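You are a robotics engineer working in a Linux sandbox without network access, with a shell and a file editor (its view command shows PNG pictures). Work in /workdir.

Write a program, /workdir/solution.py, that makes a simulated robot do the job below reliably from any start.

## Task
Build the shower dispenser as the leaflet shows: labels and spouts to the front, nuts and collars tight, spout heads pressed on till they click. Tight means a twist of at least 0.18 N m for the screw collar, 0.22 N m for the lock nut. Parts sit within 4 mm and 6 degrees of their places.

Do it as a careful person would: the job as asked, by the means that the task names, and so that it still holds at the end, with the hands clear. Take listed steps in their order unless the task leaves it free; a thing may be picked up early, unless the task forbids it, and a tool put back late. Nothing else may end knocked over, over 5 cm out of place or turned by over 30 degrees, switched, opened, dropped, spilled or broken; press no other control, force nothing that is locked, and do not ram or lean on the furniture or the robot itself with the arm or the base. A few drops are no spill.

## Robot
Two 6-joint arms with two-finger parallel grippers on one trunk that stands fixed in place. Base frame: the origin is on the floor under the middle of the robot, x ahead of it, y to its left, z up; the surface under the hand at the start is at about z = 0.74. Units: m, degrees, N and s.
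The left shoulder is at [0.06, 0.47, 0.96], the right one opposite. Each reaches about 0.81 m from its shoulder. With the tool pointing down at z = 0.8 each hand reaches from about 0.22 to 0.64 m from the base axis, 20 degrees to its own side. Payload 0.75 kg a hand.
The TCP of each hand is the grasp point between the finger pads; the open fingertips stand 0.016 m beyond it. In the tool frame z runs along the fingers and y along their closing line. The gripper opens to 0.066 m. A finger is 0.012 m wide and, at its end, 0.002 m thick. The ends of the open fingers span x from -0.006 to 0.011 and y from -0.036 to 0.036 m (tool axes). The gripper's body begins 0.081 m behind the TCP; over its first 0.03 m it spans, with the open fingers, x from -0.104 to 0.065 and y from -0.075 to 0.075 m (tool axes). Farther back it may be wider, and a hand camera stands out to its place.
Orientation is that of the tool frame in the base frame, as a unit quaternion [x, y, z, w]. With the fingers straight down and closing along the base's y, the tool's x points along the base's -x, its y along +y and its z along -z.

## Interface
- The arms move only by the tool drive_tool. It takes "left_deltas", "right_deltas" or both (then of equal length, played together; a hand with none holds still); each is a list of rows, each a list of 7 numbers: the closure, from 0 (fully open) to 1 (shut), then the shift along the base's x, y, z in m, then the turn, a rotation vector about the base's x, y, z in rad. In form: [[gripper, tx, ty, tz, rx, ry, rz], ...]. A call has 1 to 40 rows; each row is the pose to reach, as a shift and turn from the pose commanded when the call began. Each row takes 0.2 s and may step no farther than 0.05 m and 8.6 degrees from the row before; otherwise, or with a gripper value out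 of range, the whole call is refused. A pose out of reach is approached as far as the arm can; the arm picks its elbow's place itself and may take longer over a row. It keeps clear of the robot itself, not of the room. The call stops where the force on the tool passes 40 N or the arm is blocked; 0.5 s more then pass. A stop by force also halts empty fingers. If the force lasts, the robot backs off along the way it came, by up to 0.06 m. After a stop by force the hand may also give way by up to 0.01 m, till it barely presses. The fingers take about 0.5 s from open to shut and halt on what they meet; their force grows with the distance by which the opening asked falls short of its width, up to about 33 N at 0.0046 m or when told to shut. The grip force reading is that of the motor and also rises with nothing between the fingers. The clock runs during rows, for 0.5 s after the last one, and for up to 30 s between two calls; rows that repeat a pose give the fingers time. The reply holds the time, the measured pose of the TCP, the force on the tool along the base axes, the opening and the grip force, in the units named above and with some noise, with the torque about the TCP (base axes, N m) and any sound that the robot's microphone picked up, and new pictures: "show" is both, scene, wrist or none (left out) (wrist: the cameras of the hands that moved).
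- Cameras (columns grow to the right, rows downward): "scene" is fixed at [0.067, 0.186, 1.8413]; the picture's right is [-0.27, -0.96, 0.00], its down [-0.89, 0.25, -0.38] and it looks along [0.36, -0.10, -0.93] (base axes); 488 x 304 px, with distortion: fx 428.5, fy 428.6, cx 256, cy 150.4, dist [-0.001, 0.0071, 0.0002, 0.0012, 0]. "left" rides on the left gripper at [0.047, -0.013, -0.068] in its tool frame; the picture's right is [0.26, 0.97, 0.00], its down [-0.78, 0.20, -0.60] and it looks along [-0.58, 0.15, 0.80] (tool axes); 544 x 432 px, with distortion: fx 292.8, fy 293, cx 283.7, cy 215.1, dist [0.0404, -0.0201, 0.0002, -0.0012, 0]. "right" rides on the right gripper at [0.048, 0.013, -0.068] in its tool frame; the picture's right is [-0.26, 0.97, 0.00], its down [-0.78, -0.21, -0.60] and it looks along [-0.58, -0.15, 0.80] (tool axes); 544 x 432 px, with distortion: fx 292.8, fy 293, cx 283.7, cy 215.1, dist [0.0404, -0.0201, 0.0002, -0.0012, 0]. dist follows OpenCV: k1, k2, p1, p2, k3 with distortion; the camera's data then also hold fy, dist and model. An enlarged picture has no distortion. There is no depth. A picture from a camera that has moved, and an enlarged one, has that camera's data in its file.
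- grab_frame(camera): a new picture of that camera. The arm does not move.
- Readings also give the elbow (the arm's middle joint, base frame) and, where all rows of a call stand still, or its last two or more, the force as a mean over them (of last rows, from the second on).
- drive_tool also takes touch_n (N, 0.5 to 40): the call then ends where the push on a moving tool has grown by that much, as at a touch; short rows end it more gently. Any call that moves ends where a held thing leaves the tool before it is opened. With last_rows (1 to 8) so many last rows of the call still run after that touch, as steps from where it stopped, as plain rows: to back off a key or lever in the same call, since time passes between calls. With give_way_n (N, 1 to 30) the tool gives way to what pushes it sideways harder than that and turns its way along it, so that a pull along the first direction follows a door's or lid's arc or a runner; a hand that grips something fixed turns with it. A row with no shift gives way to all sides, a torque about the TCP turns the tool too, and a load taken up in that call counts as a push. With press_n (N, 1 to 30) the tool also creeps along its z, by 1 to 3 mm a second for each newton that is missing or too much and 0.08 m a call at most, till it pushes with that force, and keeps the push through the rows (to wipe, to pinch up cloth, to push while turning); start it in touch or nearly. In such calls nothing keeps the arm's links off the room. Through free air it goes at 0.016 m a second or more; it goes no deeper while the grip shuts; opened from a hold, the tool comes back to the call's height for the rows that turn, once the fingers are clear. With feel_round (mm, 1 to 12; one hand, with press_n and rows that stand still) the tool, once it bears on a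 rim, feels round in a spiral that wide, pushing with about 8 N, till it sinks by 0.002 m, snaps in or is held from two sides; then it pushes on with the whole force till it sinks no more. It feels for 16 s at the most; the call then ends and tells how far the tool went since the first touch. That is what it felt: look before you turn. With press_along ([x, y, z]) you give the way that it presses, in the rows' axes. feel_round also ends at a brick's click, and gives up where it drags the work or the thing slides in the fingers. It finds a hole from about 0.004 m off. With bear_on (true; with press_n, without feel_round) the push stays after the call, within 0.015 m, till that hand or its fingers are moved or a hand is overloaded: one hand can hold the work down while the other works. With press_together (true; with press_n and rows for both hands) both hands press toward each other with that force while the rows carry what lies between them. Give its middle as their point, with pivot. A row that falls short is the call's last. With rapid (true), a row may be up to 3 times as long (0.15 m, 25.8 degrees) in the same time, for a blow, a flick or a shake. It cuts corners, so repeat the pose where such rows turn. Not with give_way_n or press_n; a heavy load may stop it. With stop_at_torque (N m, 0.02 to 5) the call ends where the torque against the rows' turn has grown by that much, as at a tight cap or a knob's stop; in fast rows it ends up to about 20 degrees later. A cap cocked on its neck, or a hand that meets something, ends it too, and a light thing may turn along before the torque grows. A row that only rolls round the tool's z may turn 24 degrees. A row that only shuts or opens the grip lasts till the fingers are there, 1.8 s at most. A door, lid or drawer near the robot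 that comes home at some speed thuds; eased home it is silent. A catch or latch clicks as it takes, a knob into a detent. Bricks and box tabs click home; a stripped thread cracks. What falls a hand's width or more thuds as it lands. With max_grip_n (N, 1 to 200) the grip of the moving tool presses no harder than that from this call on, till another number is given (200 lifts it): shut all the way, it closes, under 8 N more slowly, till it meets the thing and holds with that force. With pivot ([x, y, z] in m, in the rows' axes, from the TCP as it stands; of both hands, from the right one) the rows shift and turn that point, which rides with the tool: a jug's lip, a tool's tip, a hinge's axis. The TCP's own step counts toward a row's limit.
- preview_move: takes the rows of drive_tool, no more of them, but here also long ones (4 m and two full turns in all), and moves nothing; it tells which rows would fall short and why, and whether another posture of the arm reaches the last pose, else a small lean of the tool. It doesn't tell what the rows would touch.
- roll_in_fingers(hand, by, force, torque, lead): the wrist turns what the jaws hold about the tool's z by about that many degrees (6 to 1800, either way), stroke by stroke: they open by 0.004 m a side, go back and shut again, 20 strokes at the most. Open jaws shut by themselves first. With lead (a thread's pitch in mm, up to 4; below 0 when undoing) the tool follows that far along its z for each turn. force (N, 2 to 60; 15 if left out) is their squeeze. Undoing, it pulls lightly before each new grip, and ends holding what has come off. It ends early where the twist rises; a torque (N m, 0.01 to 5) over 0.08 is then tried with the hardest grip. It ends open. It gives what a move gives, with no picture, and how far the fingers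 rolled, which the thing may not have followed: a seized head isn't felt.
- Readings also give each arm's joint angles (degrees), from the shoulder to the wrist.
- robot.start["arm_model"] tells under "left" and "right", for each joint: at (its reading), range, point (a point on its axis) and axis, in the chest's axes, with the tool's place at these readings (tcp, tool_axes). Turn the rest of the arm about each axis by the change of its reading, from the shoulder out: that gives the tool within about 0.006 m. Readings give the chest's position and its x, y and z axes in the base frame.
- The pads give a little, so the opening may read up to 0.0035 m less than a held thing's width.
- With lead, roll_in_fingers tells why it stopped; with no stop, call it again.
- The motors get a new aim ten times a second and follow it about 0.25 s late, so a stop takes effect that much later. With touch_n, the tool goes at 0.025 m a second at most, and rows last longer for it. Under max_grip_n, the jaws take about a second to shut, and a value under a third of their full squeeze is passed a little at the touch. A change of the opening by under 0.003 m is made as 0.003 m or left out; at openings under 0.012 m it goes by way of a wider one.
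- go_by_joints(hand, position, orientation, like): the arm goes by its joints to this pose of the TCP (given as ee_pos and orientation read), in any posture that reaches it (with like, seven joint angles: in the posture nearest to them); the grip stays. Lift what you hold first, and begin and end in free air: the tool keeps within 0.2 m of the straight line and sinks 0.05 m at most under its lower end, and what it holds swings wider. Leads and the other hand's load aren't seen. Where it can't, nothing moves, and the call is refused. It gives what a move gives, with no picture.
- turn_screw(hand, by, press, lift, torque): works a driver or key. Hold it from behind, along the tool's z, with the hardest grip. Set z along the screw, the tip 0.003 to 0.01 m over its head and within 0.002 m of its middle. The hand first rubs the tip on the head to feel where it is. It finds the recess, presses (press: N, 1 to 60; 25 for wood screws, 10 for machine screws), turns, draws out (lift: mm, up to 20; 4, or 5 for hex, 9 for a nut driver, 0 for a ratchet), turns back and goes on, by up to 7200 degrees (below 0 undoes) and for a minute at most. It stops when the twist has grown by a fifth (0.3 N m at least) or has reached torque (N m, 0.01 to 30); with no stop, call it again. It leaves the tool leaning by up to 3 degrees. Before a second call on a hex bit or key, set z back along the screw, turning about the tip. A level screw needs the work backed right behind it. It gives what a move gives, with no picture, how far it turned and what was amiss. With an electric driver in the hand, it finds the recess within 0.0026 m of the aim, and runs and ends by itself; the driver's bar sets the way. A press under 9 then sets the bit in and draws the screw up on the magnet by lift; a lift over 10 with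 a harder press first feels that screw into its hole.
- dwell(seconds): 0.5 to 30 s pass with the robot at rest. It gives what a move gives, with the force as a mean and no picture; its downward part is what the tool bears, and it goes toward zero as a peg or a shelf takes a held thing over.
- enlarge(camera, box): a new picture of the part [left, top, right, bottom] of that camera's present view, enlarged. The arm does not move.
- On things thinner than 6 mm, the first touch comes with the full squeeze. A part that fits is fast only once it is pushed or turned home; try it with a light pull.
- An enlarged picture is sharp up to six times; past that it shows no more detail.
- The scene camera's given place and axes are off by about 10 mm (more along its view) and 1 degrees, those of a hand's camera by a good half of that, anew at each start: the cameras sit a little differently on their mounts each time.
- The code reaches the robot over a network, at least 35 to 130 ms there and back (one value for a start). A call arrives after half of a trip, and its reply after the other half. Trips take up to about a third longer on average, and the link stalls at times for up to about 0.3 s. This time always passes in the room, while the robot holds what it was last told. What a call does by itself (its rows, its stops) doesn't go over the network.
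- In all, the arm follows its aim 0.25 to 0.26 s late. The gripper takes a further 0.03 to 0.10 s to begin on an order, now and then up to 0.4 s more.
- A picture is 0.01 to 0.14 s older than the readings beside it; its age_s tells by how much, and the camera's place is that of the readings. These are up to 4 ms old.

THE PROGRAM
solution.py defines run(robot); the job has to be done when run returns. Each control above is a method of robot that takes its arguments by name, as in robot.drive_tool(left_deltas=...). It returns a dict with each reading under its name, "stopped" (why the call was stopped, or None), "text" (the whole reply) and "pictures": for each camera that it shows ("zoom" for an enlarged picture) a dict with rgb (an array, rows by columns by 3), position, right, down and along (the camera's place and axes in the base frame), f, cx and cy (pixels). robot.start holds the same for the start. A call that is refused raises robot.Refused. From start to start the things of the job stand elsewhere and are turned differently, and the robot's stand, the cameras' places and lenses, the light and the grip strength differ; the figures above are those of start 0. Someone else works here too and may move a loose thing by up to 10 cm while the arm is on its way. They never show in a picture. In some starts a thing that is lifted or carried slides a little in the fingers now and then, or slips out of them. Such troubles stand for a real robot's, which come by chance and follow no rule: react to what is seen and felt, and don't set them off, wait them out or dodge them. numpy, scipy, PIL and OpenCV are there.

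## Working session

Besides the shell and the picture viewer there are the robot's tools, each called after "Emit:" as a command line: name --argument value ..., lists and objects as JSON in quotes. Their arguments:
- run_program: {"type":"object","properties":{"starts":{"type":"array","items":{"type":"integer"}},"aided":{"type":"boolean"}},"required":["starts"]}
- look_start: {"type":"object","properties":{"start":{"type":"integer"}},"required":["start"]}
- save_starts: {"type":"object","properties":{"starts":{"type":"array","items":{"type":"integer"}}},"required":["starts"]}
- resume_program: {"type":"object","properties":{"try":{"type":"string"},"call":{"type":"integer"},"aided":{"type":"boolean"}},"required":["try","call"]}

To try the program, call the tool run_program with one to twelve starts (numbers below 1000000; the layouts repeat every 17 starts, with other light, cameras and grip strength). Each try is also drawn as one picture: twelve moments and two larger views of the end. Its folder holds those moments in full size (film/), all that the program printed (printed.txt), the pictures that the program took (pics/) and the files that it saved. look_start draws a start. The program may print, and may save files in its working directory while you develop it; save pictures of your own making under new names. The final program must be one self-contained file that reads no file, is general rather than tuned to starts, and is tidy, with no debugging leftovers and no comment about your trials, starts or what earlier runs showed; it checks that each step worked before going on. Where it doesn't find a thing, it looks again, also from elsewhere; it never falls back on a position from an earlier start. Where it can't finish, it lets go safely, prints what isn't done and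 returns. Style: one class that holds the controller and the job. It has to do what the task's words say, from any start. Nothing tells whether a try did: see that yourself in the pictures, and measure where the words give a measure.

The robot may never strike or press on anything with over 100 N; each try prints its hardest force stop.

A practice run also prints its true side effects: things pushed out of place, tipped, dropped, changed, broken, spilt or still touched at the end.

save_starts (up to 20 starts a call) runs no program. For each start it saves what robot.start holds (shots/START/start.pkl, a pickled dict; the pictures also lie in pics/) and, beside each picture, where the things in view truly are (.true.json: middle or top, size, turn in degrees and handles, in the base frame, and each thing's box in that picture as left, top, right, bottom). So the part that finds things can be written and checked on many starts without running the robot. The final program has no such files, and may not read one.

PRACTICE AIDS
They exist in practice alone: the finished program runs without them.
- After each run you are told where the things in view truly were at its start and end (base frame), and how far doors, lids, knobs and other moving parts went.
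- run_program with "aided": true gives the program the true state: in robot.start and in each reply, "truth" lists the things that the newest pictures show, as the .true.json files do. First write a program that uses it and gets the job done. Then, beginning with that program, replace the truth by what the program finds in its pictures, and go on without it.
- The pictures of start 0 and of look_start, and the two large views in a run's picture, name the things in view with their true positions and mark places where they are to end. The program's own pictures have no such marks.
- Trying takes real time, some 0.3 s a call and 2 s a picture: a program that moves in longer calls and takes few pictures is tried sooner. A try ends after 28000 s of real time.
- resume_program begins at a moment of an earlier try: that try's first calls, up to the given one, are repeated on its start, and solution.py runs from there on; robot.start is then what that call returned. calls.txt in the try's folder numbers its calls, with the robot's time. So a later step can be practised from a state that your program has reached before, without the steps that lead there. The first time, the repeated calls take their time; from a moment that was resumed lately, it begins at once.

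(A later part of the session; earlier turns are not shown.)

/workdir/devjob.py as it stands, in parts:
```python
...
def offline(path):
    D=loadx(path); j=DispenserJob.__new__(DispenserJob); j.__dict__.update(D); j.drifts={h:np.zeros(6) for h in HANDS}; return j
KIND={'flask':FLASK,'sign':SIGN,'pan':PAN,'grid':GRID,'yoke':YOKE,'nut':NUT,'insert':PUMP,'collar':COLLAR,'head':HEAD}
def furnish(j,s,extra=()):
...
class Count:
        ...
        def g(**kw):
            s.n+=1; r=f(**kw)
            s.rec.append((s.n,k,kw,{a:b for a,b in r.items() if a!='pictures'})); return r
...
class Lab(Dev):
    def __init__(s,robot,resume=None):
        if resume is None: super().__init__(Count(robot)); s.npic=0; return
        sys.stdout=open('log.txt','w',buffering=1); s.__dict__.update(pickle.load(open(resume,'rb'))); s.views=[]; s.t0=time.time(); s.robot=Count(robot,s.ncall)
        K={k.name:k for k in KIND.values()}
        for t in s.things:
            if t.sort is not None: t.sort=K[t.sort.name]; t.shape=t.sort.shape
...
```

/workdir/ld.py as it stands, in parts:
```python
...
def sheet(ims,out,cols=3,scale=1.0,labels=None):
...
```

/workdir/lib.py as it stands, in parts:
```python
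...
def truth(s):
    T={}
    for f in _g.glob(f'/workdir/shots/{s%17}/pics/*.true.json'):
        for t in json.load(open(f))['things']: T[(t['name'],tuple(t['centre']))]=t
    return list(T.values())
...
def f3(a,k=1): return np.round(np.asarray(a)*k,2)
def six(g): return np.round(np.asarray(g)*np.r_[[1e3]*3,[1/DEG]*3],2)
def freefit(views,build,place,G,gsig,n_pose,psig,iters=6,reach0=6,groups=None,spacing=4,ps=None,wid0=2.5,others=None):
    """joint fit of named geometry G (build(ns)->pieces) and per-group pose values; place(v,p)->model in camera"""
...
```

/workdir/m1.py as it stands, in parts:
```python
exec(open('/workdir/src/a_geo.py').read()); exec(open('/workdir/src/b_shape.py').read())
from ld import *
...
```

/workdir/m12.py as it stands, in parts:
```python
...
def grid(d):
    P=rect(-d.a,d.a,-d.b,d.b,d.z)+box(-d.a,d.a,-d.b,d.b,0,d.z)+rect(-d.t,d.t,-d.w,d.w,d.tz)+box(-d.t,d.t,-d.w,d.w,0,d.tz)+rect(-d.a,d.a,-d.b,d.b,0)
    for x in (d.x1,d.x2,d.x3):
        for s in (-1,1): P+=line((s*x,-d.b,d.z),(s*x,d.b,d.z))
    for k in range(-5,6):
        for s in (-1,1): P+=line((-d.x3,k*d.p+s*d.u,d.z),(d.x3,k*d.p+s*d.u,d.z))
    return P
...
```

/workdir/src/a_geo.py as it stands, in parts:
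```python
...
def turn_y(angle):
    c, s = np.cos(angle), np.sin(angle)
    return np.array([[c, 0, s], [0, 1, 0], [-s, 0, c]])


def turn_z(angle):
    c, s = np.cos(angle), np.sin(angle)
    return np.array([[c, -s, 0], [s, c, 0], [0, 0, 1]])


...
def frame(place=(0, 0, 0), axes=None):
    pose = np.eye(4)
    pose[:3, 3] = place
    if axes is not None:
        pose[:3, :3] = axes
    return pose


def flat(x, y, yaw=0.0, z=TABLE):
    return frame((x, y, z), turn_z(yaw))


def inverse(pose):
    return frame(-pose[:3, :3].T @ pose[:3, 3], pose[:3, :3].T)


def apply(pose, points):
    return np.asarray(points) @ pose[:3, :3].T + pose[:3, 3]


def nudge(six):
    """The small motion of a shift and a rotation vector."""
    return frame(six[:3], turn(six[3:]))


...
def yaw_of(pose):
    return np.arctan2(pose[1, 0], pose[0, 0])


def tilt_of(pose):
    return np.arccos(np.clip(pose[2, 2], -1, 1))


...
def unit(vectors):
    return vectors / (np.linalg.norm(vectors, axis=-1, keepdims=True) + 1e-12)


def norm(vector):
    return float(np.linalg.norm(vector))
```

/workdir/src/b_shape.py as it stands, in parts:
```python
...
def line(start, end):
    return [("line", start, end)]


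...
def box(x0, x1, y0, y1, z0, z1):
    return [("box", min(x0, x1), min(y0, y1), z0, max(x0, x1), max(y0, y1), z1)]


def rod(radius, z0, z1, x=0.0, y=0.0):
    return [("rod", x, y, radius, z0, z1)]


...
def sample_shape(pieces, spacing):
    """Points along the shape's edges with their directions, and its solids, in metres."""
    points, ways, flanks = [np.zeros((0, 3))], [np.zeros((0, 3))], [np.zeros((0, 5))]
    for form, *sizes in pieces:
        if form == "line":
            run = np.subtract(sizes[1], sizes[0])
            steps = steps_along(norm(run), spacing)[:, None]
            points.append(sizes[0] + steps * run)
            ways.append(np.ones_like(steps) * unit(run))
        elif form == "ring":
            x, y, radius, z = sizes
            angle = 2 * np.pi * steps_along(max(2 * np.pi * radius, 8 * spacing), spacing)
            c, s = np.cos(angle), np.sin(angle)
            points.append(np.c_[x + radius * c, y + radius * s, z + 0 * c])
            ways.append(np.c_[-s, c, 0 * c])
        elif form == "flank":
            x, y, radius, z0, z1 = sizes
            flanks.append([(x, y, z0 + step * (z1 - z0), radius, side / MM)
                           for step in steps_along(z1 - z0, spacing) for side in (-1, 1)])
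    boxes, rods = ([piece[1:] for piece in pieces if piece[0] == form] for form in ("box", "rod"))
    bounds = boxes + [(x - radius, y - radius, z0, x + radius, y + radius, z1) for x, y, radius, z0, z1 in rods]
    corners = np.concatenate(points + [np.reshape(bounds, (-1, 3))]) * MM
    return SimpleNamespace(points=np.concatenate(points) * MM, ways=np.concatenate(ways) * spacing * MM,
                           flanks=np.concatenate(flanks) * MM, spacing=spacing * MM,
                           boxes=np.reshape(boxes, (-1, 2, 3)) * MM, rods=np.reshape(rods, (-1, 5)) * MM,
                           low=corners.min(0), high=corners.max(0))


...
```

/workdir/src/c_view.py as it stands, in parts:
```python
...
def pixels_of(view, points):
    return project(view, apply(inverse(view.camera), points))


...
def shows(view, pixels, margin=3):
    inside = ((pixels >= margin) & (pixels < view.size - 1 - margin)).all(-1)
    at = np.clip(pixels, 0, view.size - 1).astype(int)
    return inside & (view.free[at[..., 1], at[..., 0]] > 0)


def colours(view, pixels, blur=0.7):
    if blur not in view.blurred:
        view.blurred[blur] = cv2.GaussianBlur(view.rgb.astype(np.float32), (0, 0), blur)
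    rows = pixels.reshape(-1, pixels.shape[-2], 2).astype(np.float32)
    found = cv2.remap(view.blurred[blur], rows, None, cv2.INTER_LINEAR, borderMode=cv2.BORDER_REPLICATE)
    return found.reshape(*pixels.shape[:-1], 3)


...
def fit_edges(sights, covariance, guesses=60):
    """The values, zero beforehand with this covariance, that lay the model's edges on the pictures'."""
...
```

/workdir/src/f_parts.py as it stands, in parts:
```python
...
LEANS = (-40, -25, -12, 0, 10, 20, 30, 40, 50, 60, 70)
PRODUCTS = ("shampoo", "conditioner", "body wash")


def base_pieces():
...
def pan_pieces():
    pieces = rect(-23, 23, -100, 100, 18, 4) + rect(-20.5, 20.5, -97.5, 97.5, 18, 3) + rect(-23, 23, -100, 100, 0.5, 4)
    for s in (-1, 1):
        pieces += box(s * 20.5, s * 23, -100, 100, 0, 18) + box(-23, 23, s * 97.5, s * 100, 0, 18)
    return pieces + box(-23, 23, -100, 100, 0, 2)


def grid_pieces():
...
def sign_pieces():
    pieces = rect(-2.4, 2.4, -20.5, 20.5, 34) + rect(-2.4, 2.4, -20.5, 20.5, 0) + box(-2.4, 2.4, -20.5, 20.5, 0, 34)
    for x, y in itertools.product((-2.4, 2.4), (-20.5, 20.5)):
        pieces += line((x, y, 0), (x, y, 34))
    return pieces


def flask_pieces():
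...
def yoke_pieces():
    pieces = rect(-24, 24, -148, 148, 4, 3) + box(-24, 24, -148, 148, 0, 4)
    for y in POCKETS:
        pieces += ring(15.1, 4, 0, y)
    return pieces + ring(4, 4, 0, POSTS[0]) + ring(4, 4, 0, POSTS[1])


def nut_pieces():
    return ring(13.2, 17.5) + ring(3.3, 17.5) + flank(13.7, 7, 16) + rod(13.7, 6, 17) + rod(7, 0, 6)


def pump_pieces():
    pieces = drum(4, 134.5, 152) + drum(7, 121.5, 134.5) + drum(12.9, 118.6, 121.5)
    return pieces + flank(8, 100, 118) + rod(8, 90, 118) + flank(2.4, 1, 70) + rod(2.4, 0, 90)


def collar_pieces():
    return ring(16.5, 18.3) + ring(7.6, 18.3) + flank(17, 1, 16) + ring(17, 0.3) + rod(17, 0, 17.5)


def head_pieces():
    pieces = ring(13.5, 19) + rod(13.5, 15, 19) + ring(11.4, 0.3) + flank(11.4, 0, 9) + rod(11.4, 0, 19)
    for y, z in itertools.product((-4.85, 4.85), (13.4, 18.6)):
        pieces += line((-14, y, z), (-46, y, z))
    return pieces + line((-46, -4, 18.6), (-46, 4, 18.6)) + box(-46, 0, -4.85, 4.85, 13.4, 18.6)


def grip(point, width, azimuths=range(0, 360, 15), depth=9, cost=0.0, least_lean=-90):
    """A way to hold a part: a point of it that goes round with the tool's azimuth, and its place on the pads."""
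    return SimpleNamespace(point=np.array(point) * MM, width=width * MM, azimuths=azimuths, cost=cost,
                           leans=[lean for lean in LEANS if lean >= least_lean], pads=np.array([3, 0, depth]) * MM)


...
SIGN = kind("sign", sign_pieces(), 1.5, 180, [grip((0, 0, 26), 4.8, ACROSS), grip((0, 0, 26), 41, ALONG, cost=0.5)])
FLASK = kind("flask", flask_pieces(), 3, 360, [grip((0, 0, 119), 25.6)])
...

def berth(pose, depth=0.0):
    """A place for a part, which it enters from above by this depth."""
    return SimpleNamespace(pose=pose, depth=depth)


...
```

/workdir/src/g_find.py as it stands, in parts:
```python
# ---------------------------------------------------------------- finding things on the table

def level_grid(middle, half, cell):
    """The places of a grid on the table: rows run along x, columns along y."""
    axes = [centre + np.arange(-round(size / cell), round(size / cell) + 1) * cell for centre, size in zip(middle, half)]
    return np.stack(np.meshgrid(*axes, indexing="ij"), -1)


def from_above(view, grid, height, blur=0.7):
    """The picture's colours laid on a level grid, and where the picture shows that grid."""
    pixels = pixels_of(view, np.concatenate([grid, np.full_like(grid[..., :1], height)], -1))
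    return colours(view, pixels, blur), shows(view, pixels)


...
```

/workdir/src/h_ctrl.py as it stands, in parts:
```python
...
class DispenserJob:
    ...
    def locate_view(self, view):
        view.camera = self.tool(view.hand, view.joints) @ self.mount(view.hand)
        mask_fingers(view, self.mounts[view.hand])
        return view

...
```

View /workdir/v/a.png

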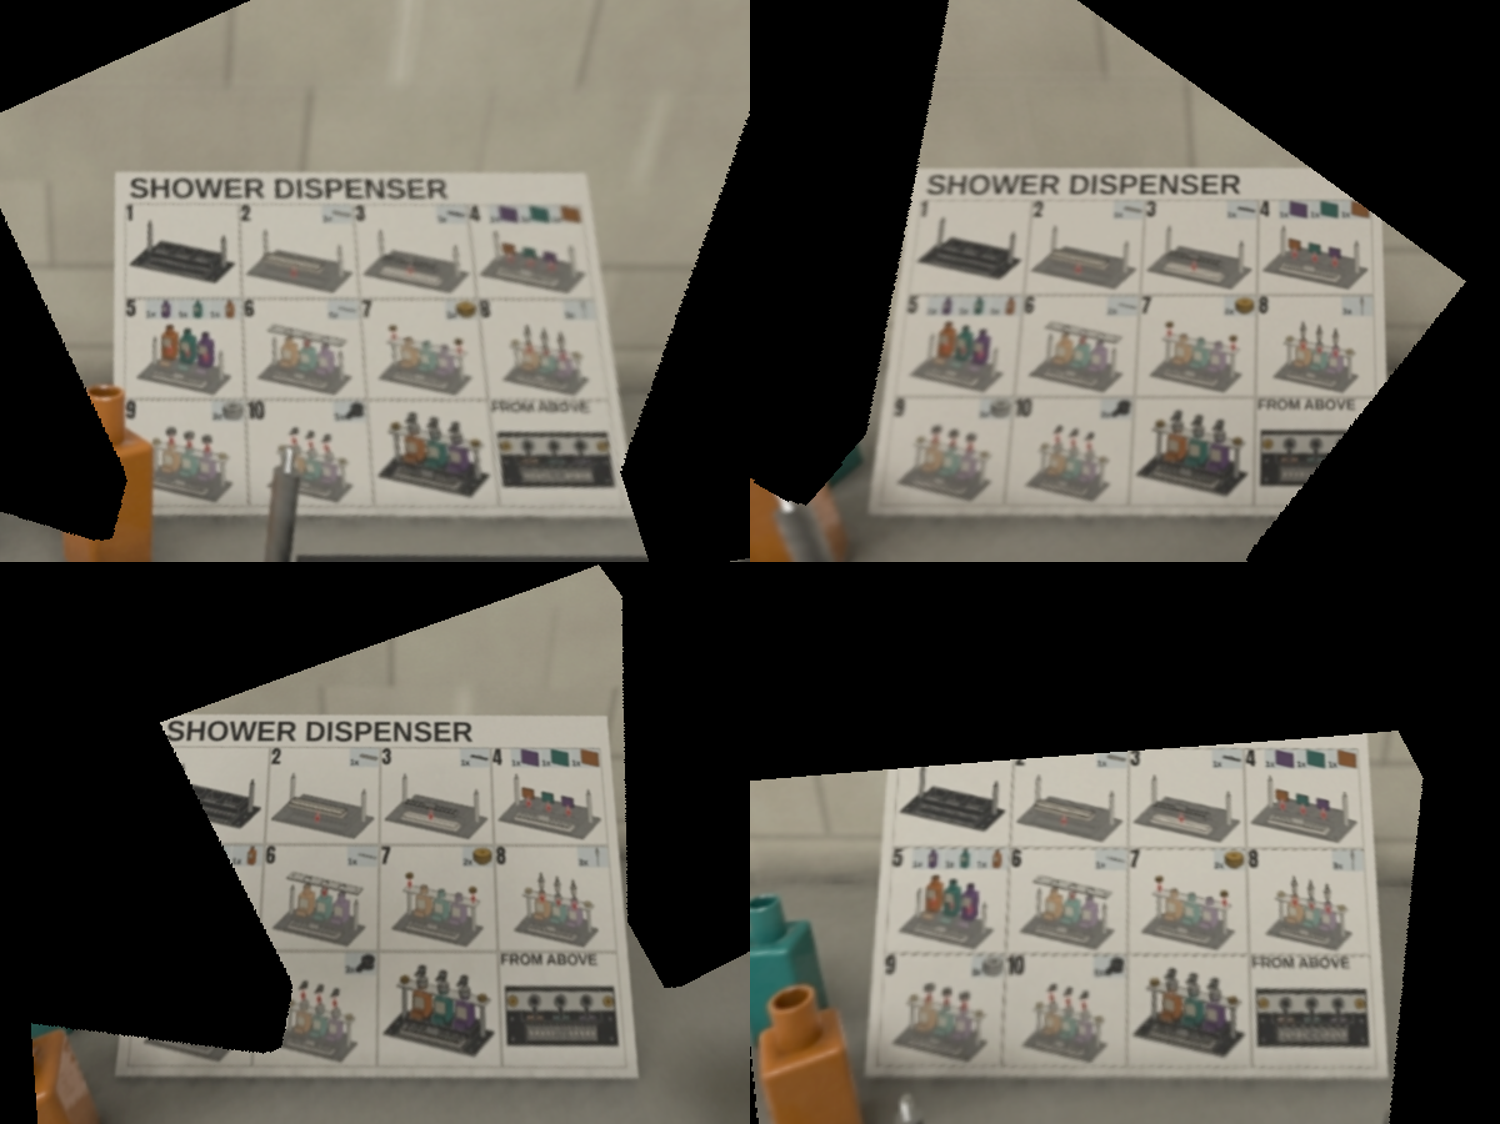

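```bash
cd /workdir && cat > t23.py <<'E'
exec(open('/workdir/devjob.py').read())
j=offline('runs/028_start32')
V=[j.locate_view(v) for v in j.views[6:]]
P0=flat(.615,.046,0)
def mk(g):
    L=[]
    for z in (g.z0,g.z1): L+=line((0,-g.w,z),(0,g.w,z))
    for y in (-g.w,g.w): L+=line((0,y,g.z0),(0,y,g.z1))
    return L
best=None
for lean in (26,30,34):
  for h in (285,300):
    S=sample_shape(mk(SimpleNamespace(z0=3,z1=h,w=210)),8); P=P0@frame(axes=turn_y(lean*DEG))
    U=[v for v in V if shows(v,pixels_of(v,apply(P,S.points))).mean()>.45]
    f=fit_edges([(v,lambda a:(S.points,S.ways),lambda a,v=v:inverse(v.camera)@P@nudge(a)) for v in U],[.005,.005,.002,.001,.03,.02],100)
    print(lean,h,len(U),round(f.share,2),six(f.values))
    if best is None or f.share>best[0]: best=(f.share,P@nudge(f.values),h,U)
_,P,h,U=best
G,ps,S=freefit(U,mk,lambda v,p:inverse(v.camera)@P@nudge(p),dict(z0=3,z1=h,w=210),{'*':10},6,[.005,.005,1e-5,.001,.03,.02],8,10,[0]*len(U),8,wid0=5)
P=P@nudge(ps[0]); print(f3(P[:3,3],1e3),tilt_of(P)/DEG,yaw_of(P)/DEG)
u,w=np.meshgrid(np.arange(.25,-.25,-.001),np.arange(.33,-.02,-.001)); pts=apply(P,np.stack([0*u,u,w],-1))
A=0;W=0
for v in U:
    px=pixels_of(v,pts); s=shows(v,px); A=A+colours(v,px)*s[...,None]; W=W+s
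sheet([gam((A/(W[...,None]+1e-6)).astype(np.uint8),.8)],'v/a.png',1,2)
E
python t23.py
```

```text
26 285 25 0.67 [-0.99 -0.68  3.68  0.1   3.51 -0.01]
26 300 23 0.62 [-0.27 -0.72  3.47  0.1   2.41 -0.09]
30 285 29 0.68 [-1.32 -0.66  3.61  0.1  -0.42  0.02]
30 300 25 0.62 [-1.1  -0.63  3.26  0.01  0.06 -0.15]
34 285 30 0.58 [-2.42 -0.84  3.57  0.07  0.24 -0.09]
34 300 27 0.56 [ 1.93  4.85  2.76  0.03 -4.15 -0.43]
share 0.6302191800109724
z0=2.78, z1=286.56, w=210.40
[616.11  45.4  743.53] 29.707394740147734 0.03269674850044287
```

View /workdir/v/a.png

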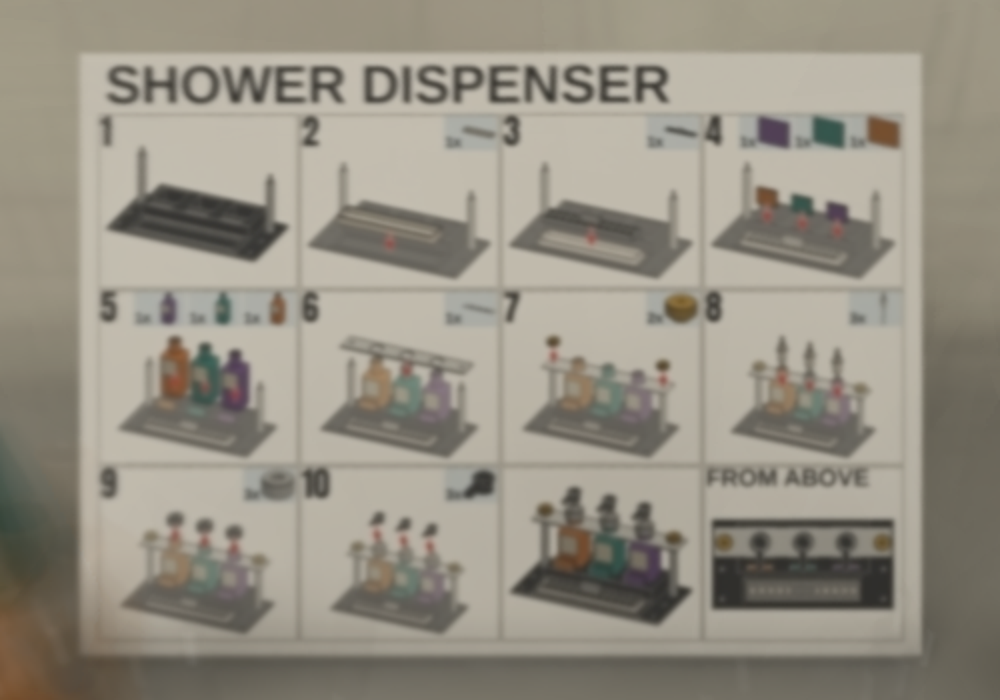

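```bash
cd /workdir && cat > t24.py <<'E'
exec(open('/workdir/devjob.py').read())
def leaflet_pieces():
    pieces = box(0, 100, -210, 210, 0, 301)
    for z in (0, 95, 183, 270, 301):
        pieces += line((0, -210, z), (0, 210, z))
    for y in (-210, -100.5, 0, 100.5, 210):
        pieces += line((0, y, 0), (0, y, 270))
    return pieces
LEAFLET=sample_shape(leaflet_pieces(),8)
CELL=2*MM
def fuse_level(views, grid, height):
    edges, tints, total = np.zeros(grid.shape[:2], np.complex64), np.zeros((*grid.shape[:2], 3), np.float32), np.zeros(grid.shape[:2], np.float32)
    for view in views:
        drop = view.camera[2, 3] - height
        weight = (0.3 * drop / (drop ** 2 + ((grid - view.camera[:2, 3]) ** 2).sum(2))) ** 4
        rows, columns = (np.flatnonzero(weight.max(axis) > 0.03) for axis in (1, 0))
        if len(rows) < 3 or len(columns) < 3: continue
        part = np.s_[rows[0]:rows[-1] + 1, columns[0]:columns[-1] + 1]
        picture, seen = from_above(view, grid[part], height)
        weight = np.minimum(weight[part], 1) * cv2.erode(seen.astype(np.uint8), None)
        picture = np.log((picture + 6) / (view.white + 6))
        slope = ((cv2.Scharr(picture, -1, 0, 1) + 1j * cv2.Scharr(picture, -1, 1, 0)) ** 2).mean(2) / 32 ** 2
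        edges[part] += weight * slope / (abs(slope) + C0 ** 2)
        tints[part] += weight[..., None] * picture
        total[part] += weight
    return edges / (total + 0.02), tints / (total[..., None] + 0.02), total
C0=0.025
def match(views, grid, shape, stance, yaws):
    points, ways = apply(stance, shape.points), shape.ways @ stance[:3, :3].T
    level = abs(unit(ways)[:, 2]) < 0.1
    points, ways = points[level], ways[level]
    heights = np.round(points[:, 2] / (3 * MM))
    pad = 1 + int(np.hypot(*points[:, :2].T).max() / CELL)
    size = grid.shape[:2]
    fields = {}
    for height in set(heights):
        edges = fuse_level(views, grid, TABLE + points[heights == height, 2].mean())[0]
        fields[height] = np.pad([cv2.GaussianBlur(part, (0, 0), 0.6) for part in (edges.real, edges.imag)], ((0,0),(pad+1,pad+1),(pad+1,pad+1))).astype(np.float32)
    best, best_yaw = np.full(size, -1.0), np.zeros(size)
    for yaw in yaws:
        score = np.zeros(size, np.float32)
        cells = np.round(points @ turn_z(yaw)[:2].T / CELL).astype(int) + pad + 1
        angles = 2 * (np.arctan2(ways[:, 1], ways[:, 0]) + yaw)
        for (row, column), angle, height in zip(cells, angles, heights):
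            part = fields[height][:, row:row + size[0], column:column + size[1]]
            score = cv2.scaleAdd(part[0], -np.cos(angle), cv2.scaleAdd(part[1], -np.sin(angle), score))
        score /= len(points)
        best_yaw[score > best] = yaw
        best = np.maximum(best, score)
    return best, best_yaw
def peaks(best,yaw,grid,n,r):
    best=best.copy(); L=[]
    for k in range(n):
        i=np.unravel_index(best.argmax(),best.shape); L.append((best[i],*grid[i],yaw[i])); best[np.linalg.norm(grid-grid[i],axis=2)<r]=-1
    return L
def prep(s):
    j=offline(f'runs/028_start{s}'); V=[j.locate_view(v) for v in j.views[6:]]
    G=level_grid(j.base[:2,3]-(.03,0),(.22,.6),.01)
    for h in HANDS:
        w=np.median(np.concatenate([im[seen] for v in V if v.hand==h and v.tag=='survey' for im,seen in [from_above(v,G,TABLE)]]),0)
        for v in V:
            if v.hand==h: v.white=w
    return j,V
if __name__=='__main__':
  for s in eval(sys.argv[1]):
    j,V=prep(s); V=[v for v in V if v.tag=='survey']+[v for v in V if v.tag!='survey'][::3]; G=level_grid((.5,0),(.35,.7),CELL); T=truth(s); print('start',s,f3(V[0].white),f3(V[1].white))
    for name,S,st,yaws,n in (('leaflet',LEAFLET,frame((0,0,.006),turn_y(30*DEG)),np.arange(-30,31,1),1),('flask',FLASK.shape,frame(),np.arange(0,90,10),3),('insert',PUMP.shape,frame((0,0,.008)),[0],3),
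        ('yoke',YOKE.shape,frame((0,0,.012)),np.arange(-45,45,1.5),1),('pan',PAN.shape,frame(),np.arange(-45,45,2),1),('grid',GRID.shape,frame(),np.arange(-45,45,2),1),('sign',SIGN.shape,frame((0,0,.004)),np.arange(0,180,8),3),
        ('head',HEAD.shape,frame(),np.arange(0,360,6),3),('nut',NUT.shape,frame(),[0],2),('collar',COLLAR.shape,frame(),[0],3)):
        t0=time.time(); b,y=match(V,G,S,st,np.array(yaws)*DEG); o=''
        for sc,x,yy,a in peaks(b,y,G,n+2,.025):
            d=[(np.hypot(x-t['centre'][0],yy-t['centre'][1]),t['name'].split()[-1]) for t in T]; d,nm=min(d)
            o+=f' {sc:.2f}'+('*' if nm==name and d<.035 else f'({nm})' if d<.035 else f'({x*1e3:.0f},{yy*1e3:.0f})')
        print(f' {name:8}{time.time()-t0:4.0f}s',o)
E
python t24.py 18,26
```

```text
start 18 [109.83 102.78  87.72] [78.69 74.51 63.59]
 leaflet    3s  0.29(642,-100) 0.28(640,-74) 0.27(644,-134)
 flask      1s  0.61* 0.57* 0.48* 0.34(244,-408) 0.32(248,-314)
 insert     2s  0.61(248,-316) 0.58(244,-406) 0.47(388,-472) 0.45(flask) 0.44*
 yoke       2s  0.88* 0.55(284,-48) 0.53(286,-190)
 pan        2s  0.79* 0.65(sign) 0.64(286,-166)
 grid       2s  0.56* 0.40* 0.40*
 sign       1s  0.70(316,-184) 0.68(434,-50) 0.68(432,-122) 0.68(274,160) 0.67(316,-158)
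 head       2s  0.66* 0.63* 0.60(396,-516) 0.42(430,224) 0.41(430,154)
 nut        0s  0.79(244,-346) 0.70(244,-478) 0.60(282,-46) 0.60(288,-190)
 collar     1s  0.73(248,-346) 0.63(246,-478) 0.62(284,-48) 0.60(286,-190) 0.58(450,-474)
start 26 [111.91 102.12  84.54] [113.77  97.12  76.41]
 leaflet    3s  0.30(300,146) 0.30(160,124) 0.30(160,92)
 flask      1s  0.59* 0.37* 0.36* 0.32(300,-176) 0.27(head)
 insert     2s  0.63(298,-176) 0.62(296,-244) 0.58(flask) 0.48* 0.48(head)
 yoke       2s  0.88* 0.55(326,134) 0.53(316,-6)
 pan        2s  0.74* 0.63(sign) 0.62(460,24)
 grid       2s  0.50* 0.36(320,352) 0.35*
 sign       1s  0.69(496,-46) 0.67(254,-270) 0.67(254,-296) 0.67(252,-490) 0.67(492,26)
 head       2s  0.64(450,-342) 0.63* 0.61* 0.44(sign) 0.44(sign)
 nut        0s  0.81(326,-144) 0.80(322,-242) 0.63(314,-8) 0.60(yoke)
 collar     1s  0.72(324,-242) 0.70(330,-144) 0.64* 0.59(570,-388) 0.56*
```

```bash
cd /workdir && cat > t25.py <<'E'
__name__='x'; exec(open('/workdir/t24.py').read())
R={}
def tint(V,P,pts):
    o=[]
    for p in apply(P,np.array(pts)*MM):
        G=level_grid(p[:2],(.004,.004),CELL); o.append(fuse_level(V,G,p[2])[1][2,2])
    return np.mean(o,0)
def rg(r,z): return [(r*np.cos(a),r*np.sin(a),z) for a in np.arange(6)*60*DEG]
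for s in (18,20,24,26,29,31,32,33):
    j,V=prep(s); V=[v for v in V if v.tag=='survey']+[v for v in V if v.tag!='survey'][::3]
    for t in truth(s):
        k=KIND[t['name'].split()[-1]]; z={SIGN.name:.004,PUMP.name:.008,YOKE.name:.012}.get(k.name,0)
        G=level_grid(t['centre'][:2],(.016,.016) if k is not HEAD else (.03,.03),CELL); b,y=match(V,G if k in(PUMP,SIGN,COLLAR,NUT) and 0 else level_grid(t['centre'][:2],(.12,.12),CELL),k.shape,frame((0,0,z)),(t['yaw']+90+np.arange(-3,4,3))*DEG) if k not in (YOKE,PAN,GRID) else (None,None)
        if b is None: continue
        GG=level_grid(t['centre'][:2],(.12,.12),CELL); b[np.linalg.norm(GG-t['centre'][:2],axis=2)>(.03 if k is HEAD else .016)]=-1
        sc,x,yy,a=peaks(b,y,GG,1,.02)[0]; P=flat(x,yy,a,TABLE+z)
        for nm,pts in {'flask':[('',rg(17,102))],'sign':[('',[(0,-12,33),(0,0,33),(0,12,33)])],'insert':[('',rg(9,121.5)+[(0,0,150),(0,0,134)])],'nut':[('',rg(8,17.5))],'head':[('',rg(7,19))],'collar':[('',rg(12,18)),('hole',[(0,0,18)])]}[t['name'].split()[-1]]:
            R.setdefault(t['name']+nm,[]).append(np.r_[tint(V,P,pts),sc])
    b,y=match(V,G:=level_grid((.3,-.3),(.2,.3),CELL),NUT.shape,frame(),[0])
    for sc,x,yy,a in peaks(b,y,G,2,.03): R.setdefault('nut',[]).append(np.r_[tint(V,flat(x,yy),rg(8,17.5)),sc])
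for n,A in sorted(R.items()):
    A=np.array(A); B=np.c_[A[:,:3].mean(1),A[:,0]-A[:,1],A[:,1]-A[:,2],A[:,3]]; print(f'{n:20}',len(A),'rgb',f3(np.median(A[:,:3],0)),'L,rg,gb,edge: min',f3(B.min(0)),'med',f3(np.median(B,0)),'max',f3(B.max(0)))
E
time python t25.py
```

```text
body wash flask      8 rgb [-0.47 -0.78 -0.16] L,rg,gb,edge: min [-0.63  0.27 -0.65  0.48] med [-0.47  0.31 -0.62  0.54] max [-0.38  0.34 -0.54  0.62]
body wash sign       8 rgb [-0.04 -0.32  0.2 ] L,rg,gb,edge: min [-0.17  0.25 -0.55  0.58] med [-0.05  0.26 -0.51  0.62] max [ 0.02  0.28 -0.48  0.67]
conditioner flask    8 rgb [-1.2  -0.33 -0.32] L,rg,gb,edge: min [-0.73 -0.99 -0.03  0.37] med [-0.61 -0.88 -0.02  0.55] max [-0.37 -0.6  -0.01  0.65]
conditioner sign     8 rgb [-0.64  0.04  0.06] L,rg,gb,edge: min [-0.2  -0.73 -0.03  0.61] med [-0.17 -0.66 -0.02  0.63] max [-0.12 -0.48 -0.    0.67]
nut                  16 rgb [ 0.11 -0.12 -1.1 ] L,rg,gb,edge: min [-0.68  0.12  0.08  0.57] med [-0.38  0.24  1.01  0.79] max [-0.16  0.25  1.09  0.82]
pump insert          24 rgb [0.38 0.36 0.39] L,rg,gb,edge: min [ 0.26 -0.   -0.05  0.19] med [ 0.38  0.01 -0.04  0.41] max [ 0.49  0.01 -0.02  0.49]
screw collar         16 rgb [-0.02 -0.02 -0.02] L,rg,gb,edge: min [-0.13 -0.03 -0.06  0.36] med [-0.02 -0.   -0.    0.56] max [0.33 0.   0.01 0.64]
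screw collarhole     16 rgb [-1.1  -1.08 -1.06] L,rg,gb,edge: min [-1.62 -0.05 -0.04  0.36] med [-1.07 -0.   -0.01  0.56] max [-0.64  0.06  0.02  0.64]
shampoo flask        8 rgb [ 0.02 -0.48 -1.38] L,rg,gb,edge: min [-0.71  0.25  0.43  0.36] med [-0.6   0.51  0.91  0.6 ] max [-0.3   0.55  1.02  0.7 ]
shampoo sign         8 rgb [ 0.34 -0.1  -0.66] L,rg,gb,edge: min [-0.5   0.05  0.07  0.6 ] med [-0.16  0.43  0.61  0.64] max [-0.08  0.45  0.66  0.67]
spout head           16 rgb [-0.63 -0.6  -0.52] L,rg,gb,edge: min [-0.69 -0.03 -0.09  0.54] med [-0.58 -0.02 -0.08  0.62] max [-0.43 -0.02 -0.07  0.7 ]
real	0m14.523s
user	0m14.501s
sys	0m0.176s
```

```bash
cd /workdir && python - <<'E'
import re
p='src/b_shape.py'; s=open(p).read()
s=s.replace('''    bounds = boxes + [(x - radius, y - radius, z0, x + radius, y + radius, z1) for x, y, radius, z0, z1 in rods]
    corners = np.concatenate(points + [np.reshape(bounds, (-1, 3))]) * MM
''','''    hulls = [list(itertools.product(*zip(sizes[:3], sizes[3:]))) for sizes in boxes]
    hulls += [[(x + radius * np.cos(angle), y + radius * np.sin(angle), z) for angle in np.arange(12) * 30 * DEG
               for z in (z0, z1)] for x, y, radius, z0, z1 in rods]
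    corners = np.concatenate(points + hulls) * MM
''').replace('''                           low=corners.min(0), high=corners.max(0))''','''                           hulls=[np.array(hull) * MM for hull in hulls], low=corners.min(0), high=corners.max(0))''')
open(p,'w').write(s)

p='src/f_parts.py'; s=open(p).read()
a=s.index('def grip('); b=s.index('def berth(')
s=s[:a]+'''def leaflet_pieces():
    return (line((0, -210, 0), (0, 210, 0)) + line((0, -210, 301), (0, 210, 301)) + box(0, 100, -210, 210, 0, 301)
            + line((0, -210, 0), (0, -210, 301)) + line((0, 210, 0), (0, 210, 301)))


def grip(point, width, azimuths=range(0, 360, 15), depth=9, cost=0.0, least_lean=-90):
    """A way to hold a part: a point of it that goes round with the tool's azimuth, and its place on the pads."""
    return SimpleNamespace(point=np.array(point) * MM, width=width * MM, azimuths=azimuths, cost=cost,
                           leans=[lean for lean in LEANS if lean >= least_lean], pads=np.array([3, 0, depth]) * MM)


def thread(rise, turns, tight):
    """How high a part rides on its thread's start, the turns down from there, and the twist that is tight."""
    return SimpleNamespace(rise=rise * MM, turns=turns, enough=tight + 0.06, aim=tight + 0.13)


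def patch(tint, points):
    """Points of a part, all at one height, that have this tint."""
    return [(np.array(tint), np.array(points) * MM)]


def round_patch(tint, radius, z):
    return patch(tint, [turn_z(angle * DEG) @ (radius, 0, z) for angle in range(0, 360, 60)])


def kind(name, pieces, spacing, period, patches, grips=(), screwed=None, stance=np.eye(4), depth=0):
    """A sort of part; period is the turn, in degrees, after which it looks and fits the same.

    It is laid out in a stance over the table, standing in its rack by a depth.
    """
    return SimpleNamespace(name=name, shape=sample_shape(pieces, spacing), period=period, patches=patches, grips=grips,
                           thread=screwed, stance=stance, depth=depth * MM)


# A tint is the logarithm of red, green and blue against the table's.
GREY, WHITE, DARK, HOLE, BRASS = (0, 0, 0), (0.4, 0.4, 0.4), (-0.62, -0.6, -0.52), (-1, -1, -1), (0.11, -0.12, -1.1)
PRODUCTS = {"shampoo": ((0.02, -0.48, -1.38), (0.34, -0.1, -0.72)),
            "conditioner": ((-1.2, -0.33, -0.32), (-0.64, 0.04, 0.06)),
            "body wash": ((-0.47, -0.78, -0.16), (-0.04, -0.32, 0.2))}

ACROSS, ALONG = (90, 270), (0, 180)
BASE = sample_shape(base_pieces(), 4)
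LEAFLET = kind("leaflet", leaflet_pieces(), 8, 70, patch(WHITE, [(0, y, 3) for y in range(-205, 206, 41)])
               + patch(DARK, [(0, y, 40) for y in (-185, -150, -115, -70, -30)]),
               stance=frame((0, 0, 6 * MM), turn_y(30 * DEG)))
PAN = kind("drip pan", pan_pieces(), 4, 180, patch(WHITE, [(0, y, 10) for y in range(-80, 81, 40)]),
           [grip((0, y, 15), 2.5, ACROSS, depth=10) for y in (-21.75, 21.75)])
GRID = kind("drip grid", grid_pieces(), 3, 180, [], [grip((0, 0, 22), 4, ACROSS)])
SIGNS = [kind(product + " sign", sign_pieces(), 1.5, 180, patch(tints[1], [(0, y, 33) for y in range(-18, 19, 6)]),
              [grip((0, 0, 26), 4.8, ACROSS), grip((0, 0, 26), 41, ALONG, cost=0.5)], None, frame(4 * MM * UP), 10)
         for product, tints in PRODUCTS.items()]
FLASKS = [kind(product + " flask", flask_pieces(), 3, 360, round_patch(tints[0], 17, 102) + round_patch(tints[0], 11, 131),
               [grip((0, 0, 119), 25.6)]) for product, tints in PRODUCTS.items()]
YOKE = kind("locking yoke", yoke_pieces(), 4, 180, [], [grip((0, 0, 2), 48, ACROSS, depth=11)], None, frame(12 * MM * UP))
NUT = kind("lock nut", nut_pieces(), 1.5, 15, round_patch(BRASS, 8, 17.5), [grip((0, 0, 12), 27.4)], thread(4.5, 5.5, 0.22))
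PUMP = kind("pump insert", pump_pieces(), 1.5, 15, round_patch(WHITE, 9, 121.5) + round_patch(WHITE, 2, 150),
            [grip((0, 0, 131), 14, depth=11, least_lean=10)], None, frame(8 * MM * UP), 119)
COLLAR = kind("screw collar", collar_pieces(), 1.5, 15, round_patch(GREY, 12, 18) + round_patch(HOLE, 2, 18),
              [grip((0, 0, 12), 34)], thread(6.2, 2.1, 0.18))
HEAD = kind("spout head", head_pieces(), 1.5, 360, round_patch(DARK, 7, 19) + patch(DARK, [(-25, 0, 19), (-40, 0, 19)]),
            [grip((0, 0, 15), 27)])
SIGN_RACK = sample_shape(box(-15.5, 15.5, -112, 112, 0, 14), 4)
PUMP_RACK = sample_shape(box(-24, 24, -90, 90, 123, 126.6) + box(-30, 30, -90, 90, 0, 6)
                         + box(-24, 24, -90, -84, 0, 126) + box(-24, 24, 84, 90, 0, 126), 4)
YOKE_RESTS = sample_shape(box(-34, 34, -120, -85, 0, 12) + box(-34, 34, 85, 120, 0, 12), 4)
TABLE_TOP = sample_shape(box(-500, 1500, -1500, 1500, -100, 0), 4)
PLATFORM = sample_shape(box(-200, 170, -620, 620, 30, 93) + rod(60, 0, 900) + rod(90, 93, 270, 60, 470)
                        + rod(90, 93, 270, 60, -470), 4)


def thing(name, shape, pose, sort=None):
    """Something in the room; a part also has a sort, and a depth to which it stands in something."""
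    return SimpleNamespace(name=name, shape=shape, pose=pose, sort=sort, depth=0.0, home=False)


'''+s[b:]
s=s.replace('PRODUCTS = ("shampoo", "conditioner", "body wash")\n','')
open(p,'w').write(s)

open('src/g_find.py','a').write('''

def shadows(things, grid, height, eye):
    """Where on a level grid the things stand, or hide it from the eye."""
    mask = np.zeros(grid.shape[:2], np.uint8)
    for corners in (apply(one.pose, hull) for one in things for hull in one.shape.hulls):
        if corners[:, 2].max() > max(height - 8 * MM, TABLE + 1 * MM):
            stretch = (eye[2] - height) / (eye[2] - np.clip(corners[:, 2:], height, eye[2] - 0.02))
            cells = (eye[:2] + (corners[:, :2] - eye[:2]) * stretch - grid[0, 0]) / CELL
            cv2.fillConvexPoly(mask, cv2.convexHull(np.round(cells[:, ::-1]).astype(np.int32)), 1)
    return mask > 0


def fuse_level(views, things, grid, height):
    """Edge directions (as doubled angles), tints and coverage at one height, from all views together."""
    total = np.zeros(grid.shape[:2], np.float32)
    edges, tints = total.astype(np.complex64), np.dstack([total] * 3)
    for view in views:
        eye = view.camera[:3, 3]
        weight = np.minimum(0.3 * (eye[2] - height) / ((eye[2] - height) ** 2 + ((grid - eye[:2]) ** 2).sum(2)), 1) ** 4
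        rows, columns = (np.flatnonzero(weight.max(axis) > 0.03) for axis in (1, 0))
        if min(len(rows), len(columns)) < 3 or eye[2] < height + 0.03:
            continue
        part = np.s_[rows[0]:rows[-1] + 1, columns[0]:columns[-1] + 1]
        picture, seen = from_above(view, grid[part], height)
        weight = weight[part] * cv2.erode(np.uint8(seen & ~shadows(things, grid[part], height, eye)), None)
        picture = np.log((picture + 6) / (view.white + 6))
        slope = ((cv2.Scharr(picture, -1, 0, 1) + 1j * cv2.Scharr(picture, -1, 1, 0)) ** 2).mean(2)
        edges[part] += weight * slope / (abs(slope) + 0.64)
        tints[part] += weight[..., None] * picture
        total[part] += weight
    return edges / (total + 0.02), tints / (total[..., None] + 1e-6), total / (total + 0.02)


def likeness(tints, tint):
    """From 0 to 1; the brightness may differ more than the hue."""
    miss = tints - tint
    return np.exp(-miss.mean(-1) ** 2 / 0.18 - miss.var(-1) / 0.025)


def summed_at(field, points, gains):
    """For each place of a grid, the weighted sum of a field at these offsets from it."""
    cells = np.round(points[:, :2] / CELL).astype(int)
    pad, total = abs(cells).max(), np.zeros(field.shape, np.float32)
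    padded = np.pad(field.astype(np.float32), pad)
    for (row, column), gain in zip(cells + pad, gains):
        total = cv2.scaleAdd(padded[row:row + total.shape[0], column:column + total.shape[1]], gain, total)
    return total


def likely_poses(views, things, grid, sort, stance, count):
    """The best scores and poses of a part in this stance, by its level edges and its tints."""
    points, ways = apply(stance, sort.shape.points), sort.shape.ways @ stance[:3, :3].T
    level = np.flatnonzero(abs(unit(ways)[:, 2]) < 0.1)
    level = level[::1 + len(level) // 130]
    points, angles = points[level], np.arctan2(ways[level, 1], ways[level, 0])
    layers, patches = [], []
    for step in set(np.round(points[:, 2] / (3 * MM))):
        own = np.round(points[:, 2] / (3 * MM)) == step
        edges = fuse_level(views, things, grid, TABLE + points[own, 2].mean())[0]
        layers += [(cv2.GaussianBlur(part, (0, 0), 0.6), own, wave) for part, wave in ((edges.real, np.cos), (edges.imag, np.sin))]
    for tint, spots in sort.patches:
        spots = apply(stance, spots)
        _, tints, cover = fuse_level(views, things, grid, TABLE + spots[:, 2].mean())
        patches.append((likeness(tints, tint) * cover, spots))
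    best, yaws = np.zeros(grid.shape[:2]), np.zeros(grid.shape[:2])
    for yaw in np.arange(-sort.period / 2 * DEG, sort.period / 2 * DEG, 2 * CELL / np.hypot(*points[:, :2].T).max()):
        score = sum(summed_at(field, points[own] @ turn_z(yaw).T, -wave(2 * (angles[own] + yaw)) / len(points))
                    for field, own, wave in layers)
        for field, spots in patches:
            score *= summed_at(field, spots @ turn_z(yaw).T, np.full(len(spots), 1 / len(spots))) ** (0.5 / len(patches))
        yaws[score > best] = yaw
        best = np.maximum(best, score)
    found = []
    for _ in range(count):
        cell = np.unravel_index(best.argmax(), best.shape)
        found.append((best[cell], flat(*grid[cell], yaws[cell]) @ stance))
        best[np.linalg.norm(grid - grid[cell], axis=2) < 0.024] = 0
    return found
''')
s=open('src/g_find.py').read().replace('on the table\n\ndef level_grid','on the table\n\nCELL = 2 * MM\n\n\ndef level_grid',1); open('src/g_find.py','w').write(s)
s=open('devjob.py').read()
s=s.replace("KIND={'flask':FLASK,'sign':SIGN,","SIGN,FLASK=SIGNS[0],FLASKS[0]\nKIND={'flask':FLASK,'sign':SIGN,").replace("K={k.name:k for k in KIND.values()}","K={k.name:k for k in list(KIND.values())+SIGNS+FLASKS+[LEAFLET]}")
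open('devjob.py','w').write(s)
E
cat > t24.py <<'E'
exec(open('/workdir/devjob.py').read())
def prep(s):
    j=offline(f'runs/028_start{s}'); V=[j.locate_view(v) for v in j.views[6:]]
    G=level_grid(j.base[:2,3]-(.03,0),(.22,.6),.01)
    for h in HANDS:
        w=np.median(np.concatenate([im[seen] for v in V if v.hand==h and v.tag=='survey' for im,seen in [from_above(v,G,TABLE)]]),0)
        for v in V:
            if v.hand==h: v.white=w
    return j,V
if __name__=='__main__':
  for s in eval(sys.argv[1]):
    j,V=prep(s); V=[v for v in V if v.tag=='survey']+[v for v in V if v.tag!='survey'][::3]; G=level_grid((.5,0),(.35,.7),CELL); T=truth(s); print('start',s,end=''); t0=time.time()
    j.things=[thing("table", TABLE_TOP, flat(0, 0)), thing("platform", PLATFORM, flat(0, 0)),thing('base',BASE,j.base)]
    for k,n in [(LEAFLET,1)]+[(f,1) for f in FLASKS]+[(PUMP,3),(YOKE,1),(PAN,1),(GRID,1)]+[(f,1) for f in SIGNS]+[(HEAD,3),(NUT,2),(COLLAR,3)]:
        F=likely_poses(V,j.things,G,k,k.stance,n+1); o=''
        for i,(sc,P) in enumerate(F):
            d,nm=min((np.hypot(*(P[:2,3]-t['centre'][:2])),t['name']) for t in T)
            o+=(' ' if i<n else ' /')+f'{sc*100:.0f}'+('' if nm==k.name and d<.035 else f'({nm.split()[-1]})' if d<.035 else f'({P[0,3]*1e3:.0f},{P[1,3]*1e3:.0f})' if k is LEAFLET else '?')
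            if i<n: j.things.append(thing(k.name,k.shape,P,k))
        print(' |',k.name.split()[-1]+o,end='')
    print(f' {time.time()-t0:4.0f}s')
E
(python t24.py 18,20,24,26 > o1.txt 2>&1 & python t24.py 29,31,32,33 > o2.txt 2>&1; wait; cat o1.txt o2.txt)
```

```text
start 18 | leaflet 30(640,-82) /28(642,-120) | flask 50 /14? | flask 45 /8 | flask 44 /9? | insert 38 38 36 /26? | yoke 85 /55? | pan 71 /53? | grid 53 /40 | sign 63 /28 | sign 64 /21? | sign 60 /29? | head 62 58 56? /27(sign) | nut 67? 54? /4(sign) | collar 54? 53 47 /20?   30s
start 20 | leaflet 23(260,-84) /22(260,-44) | flask 45 /13 | flask 41 /11? | flask 47 /14? | insert 42 39 22? /20? | yoke 41? /40? | pan 35? /35? | grid 48 /36 | sign 58 /22 | sign 60 /18? | sign 64 /27? | head 52? 47 36(collar) /28? | nut 75? 48? /4(sign) | collar 46? 32 19? /16?   31s
start 24 | leaflet 37(646,-4) /34(648,-42) | flask 42 /14 | flask 47 /8? | flask 45 /9? | insert 38 37 36 /26(collar) | yoke 82 /54? | pan 69 /46 | grid 60 /44 | sign 63 /31(flask) | sign 60 /18(flask) | sign 62 /26? | head 61 55 53? /32 | nut 68? 64? /4(sign) | collar 54 48 46? /21?   30s
start 26 | leaflet 31(666,-54) /28(664,-24) | flask 13 /7? | flask 22 /7 | flask 57 /12? | insert 44 40 28(collar) /26 | yoke 84 /55? | pan 67 /47 | grid 47 /35 | sign 58 /28 | sign 54 /17 | sign 56 /28? | head 59 59? 58 /27? | nut 70? 60? /4(sign) | collar 55? 46 43 /18?   30s
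start 29 | leaflet 39(650,86) /35(656,62) | flask 50 /11? | flask 46 /9 | flask 42 /17 | insert 36 35 33 /25(collar) | yoke 89 /55? | pan 68 /46 | grid 50 /36 | sign 62 /30 | sign 55 /19 | sign 57 /26(sign) | head 58 57 56? /30? | nut 76? 75? /3(sign) | collar 55? 53 48 /17?   31s
start 31 | leaflet 33(622,-72) /32(324,118) | flask 31 /9? | flask 51 /15 | flask 44 /12 | insert 38 27 25 /21? | yoke 87 /60? | pan 74 /49 | grid 58 /42 | sign 58 /24 | sign 62 /16(flask) | sign 58 /29? | head 59 51? 50 /30? | nut 41? 14? /4? | collar 45 45? 44 /16?   29s
start 32 | leaflet 40(618,52) /35(618,14) | flask 49 /13(head) | flask 42 /20? | flask 53 /13? | insert 40 39 36 /27(head) | yoke 89 /57? | pan 71 /48 | grid 57 /42 | sign 67 /28 | sign 58 /16(flask) | sign 57 /27? | head 56 54? 53 /27 | nut 78? 59? /3(sign) | collar 55 55 51? /23?   30s
start 33 | leaflet 33(346,116) /33(674,12) | flask 24 /12? | flask 2? /1? | flask 48 /8(sign) | insert 41 37 36 /28? | yoke 87 /57? | pan 41(grid) /36? | grid 38 /26? | sign 16? /14? | sign 20 /9? | sign 28? /26? | head 63 62 54? /30? | nut 78? 43? /2? | collar 59 57 45? /12?   30s
```

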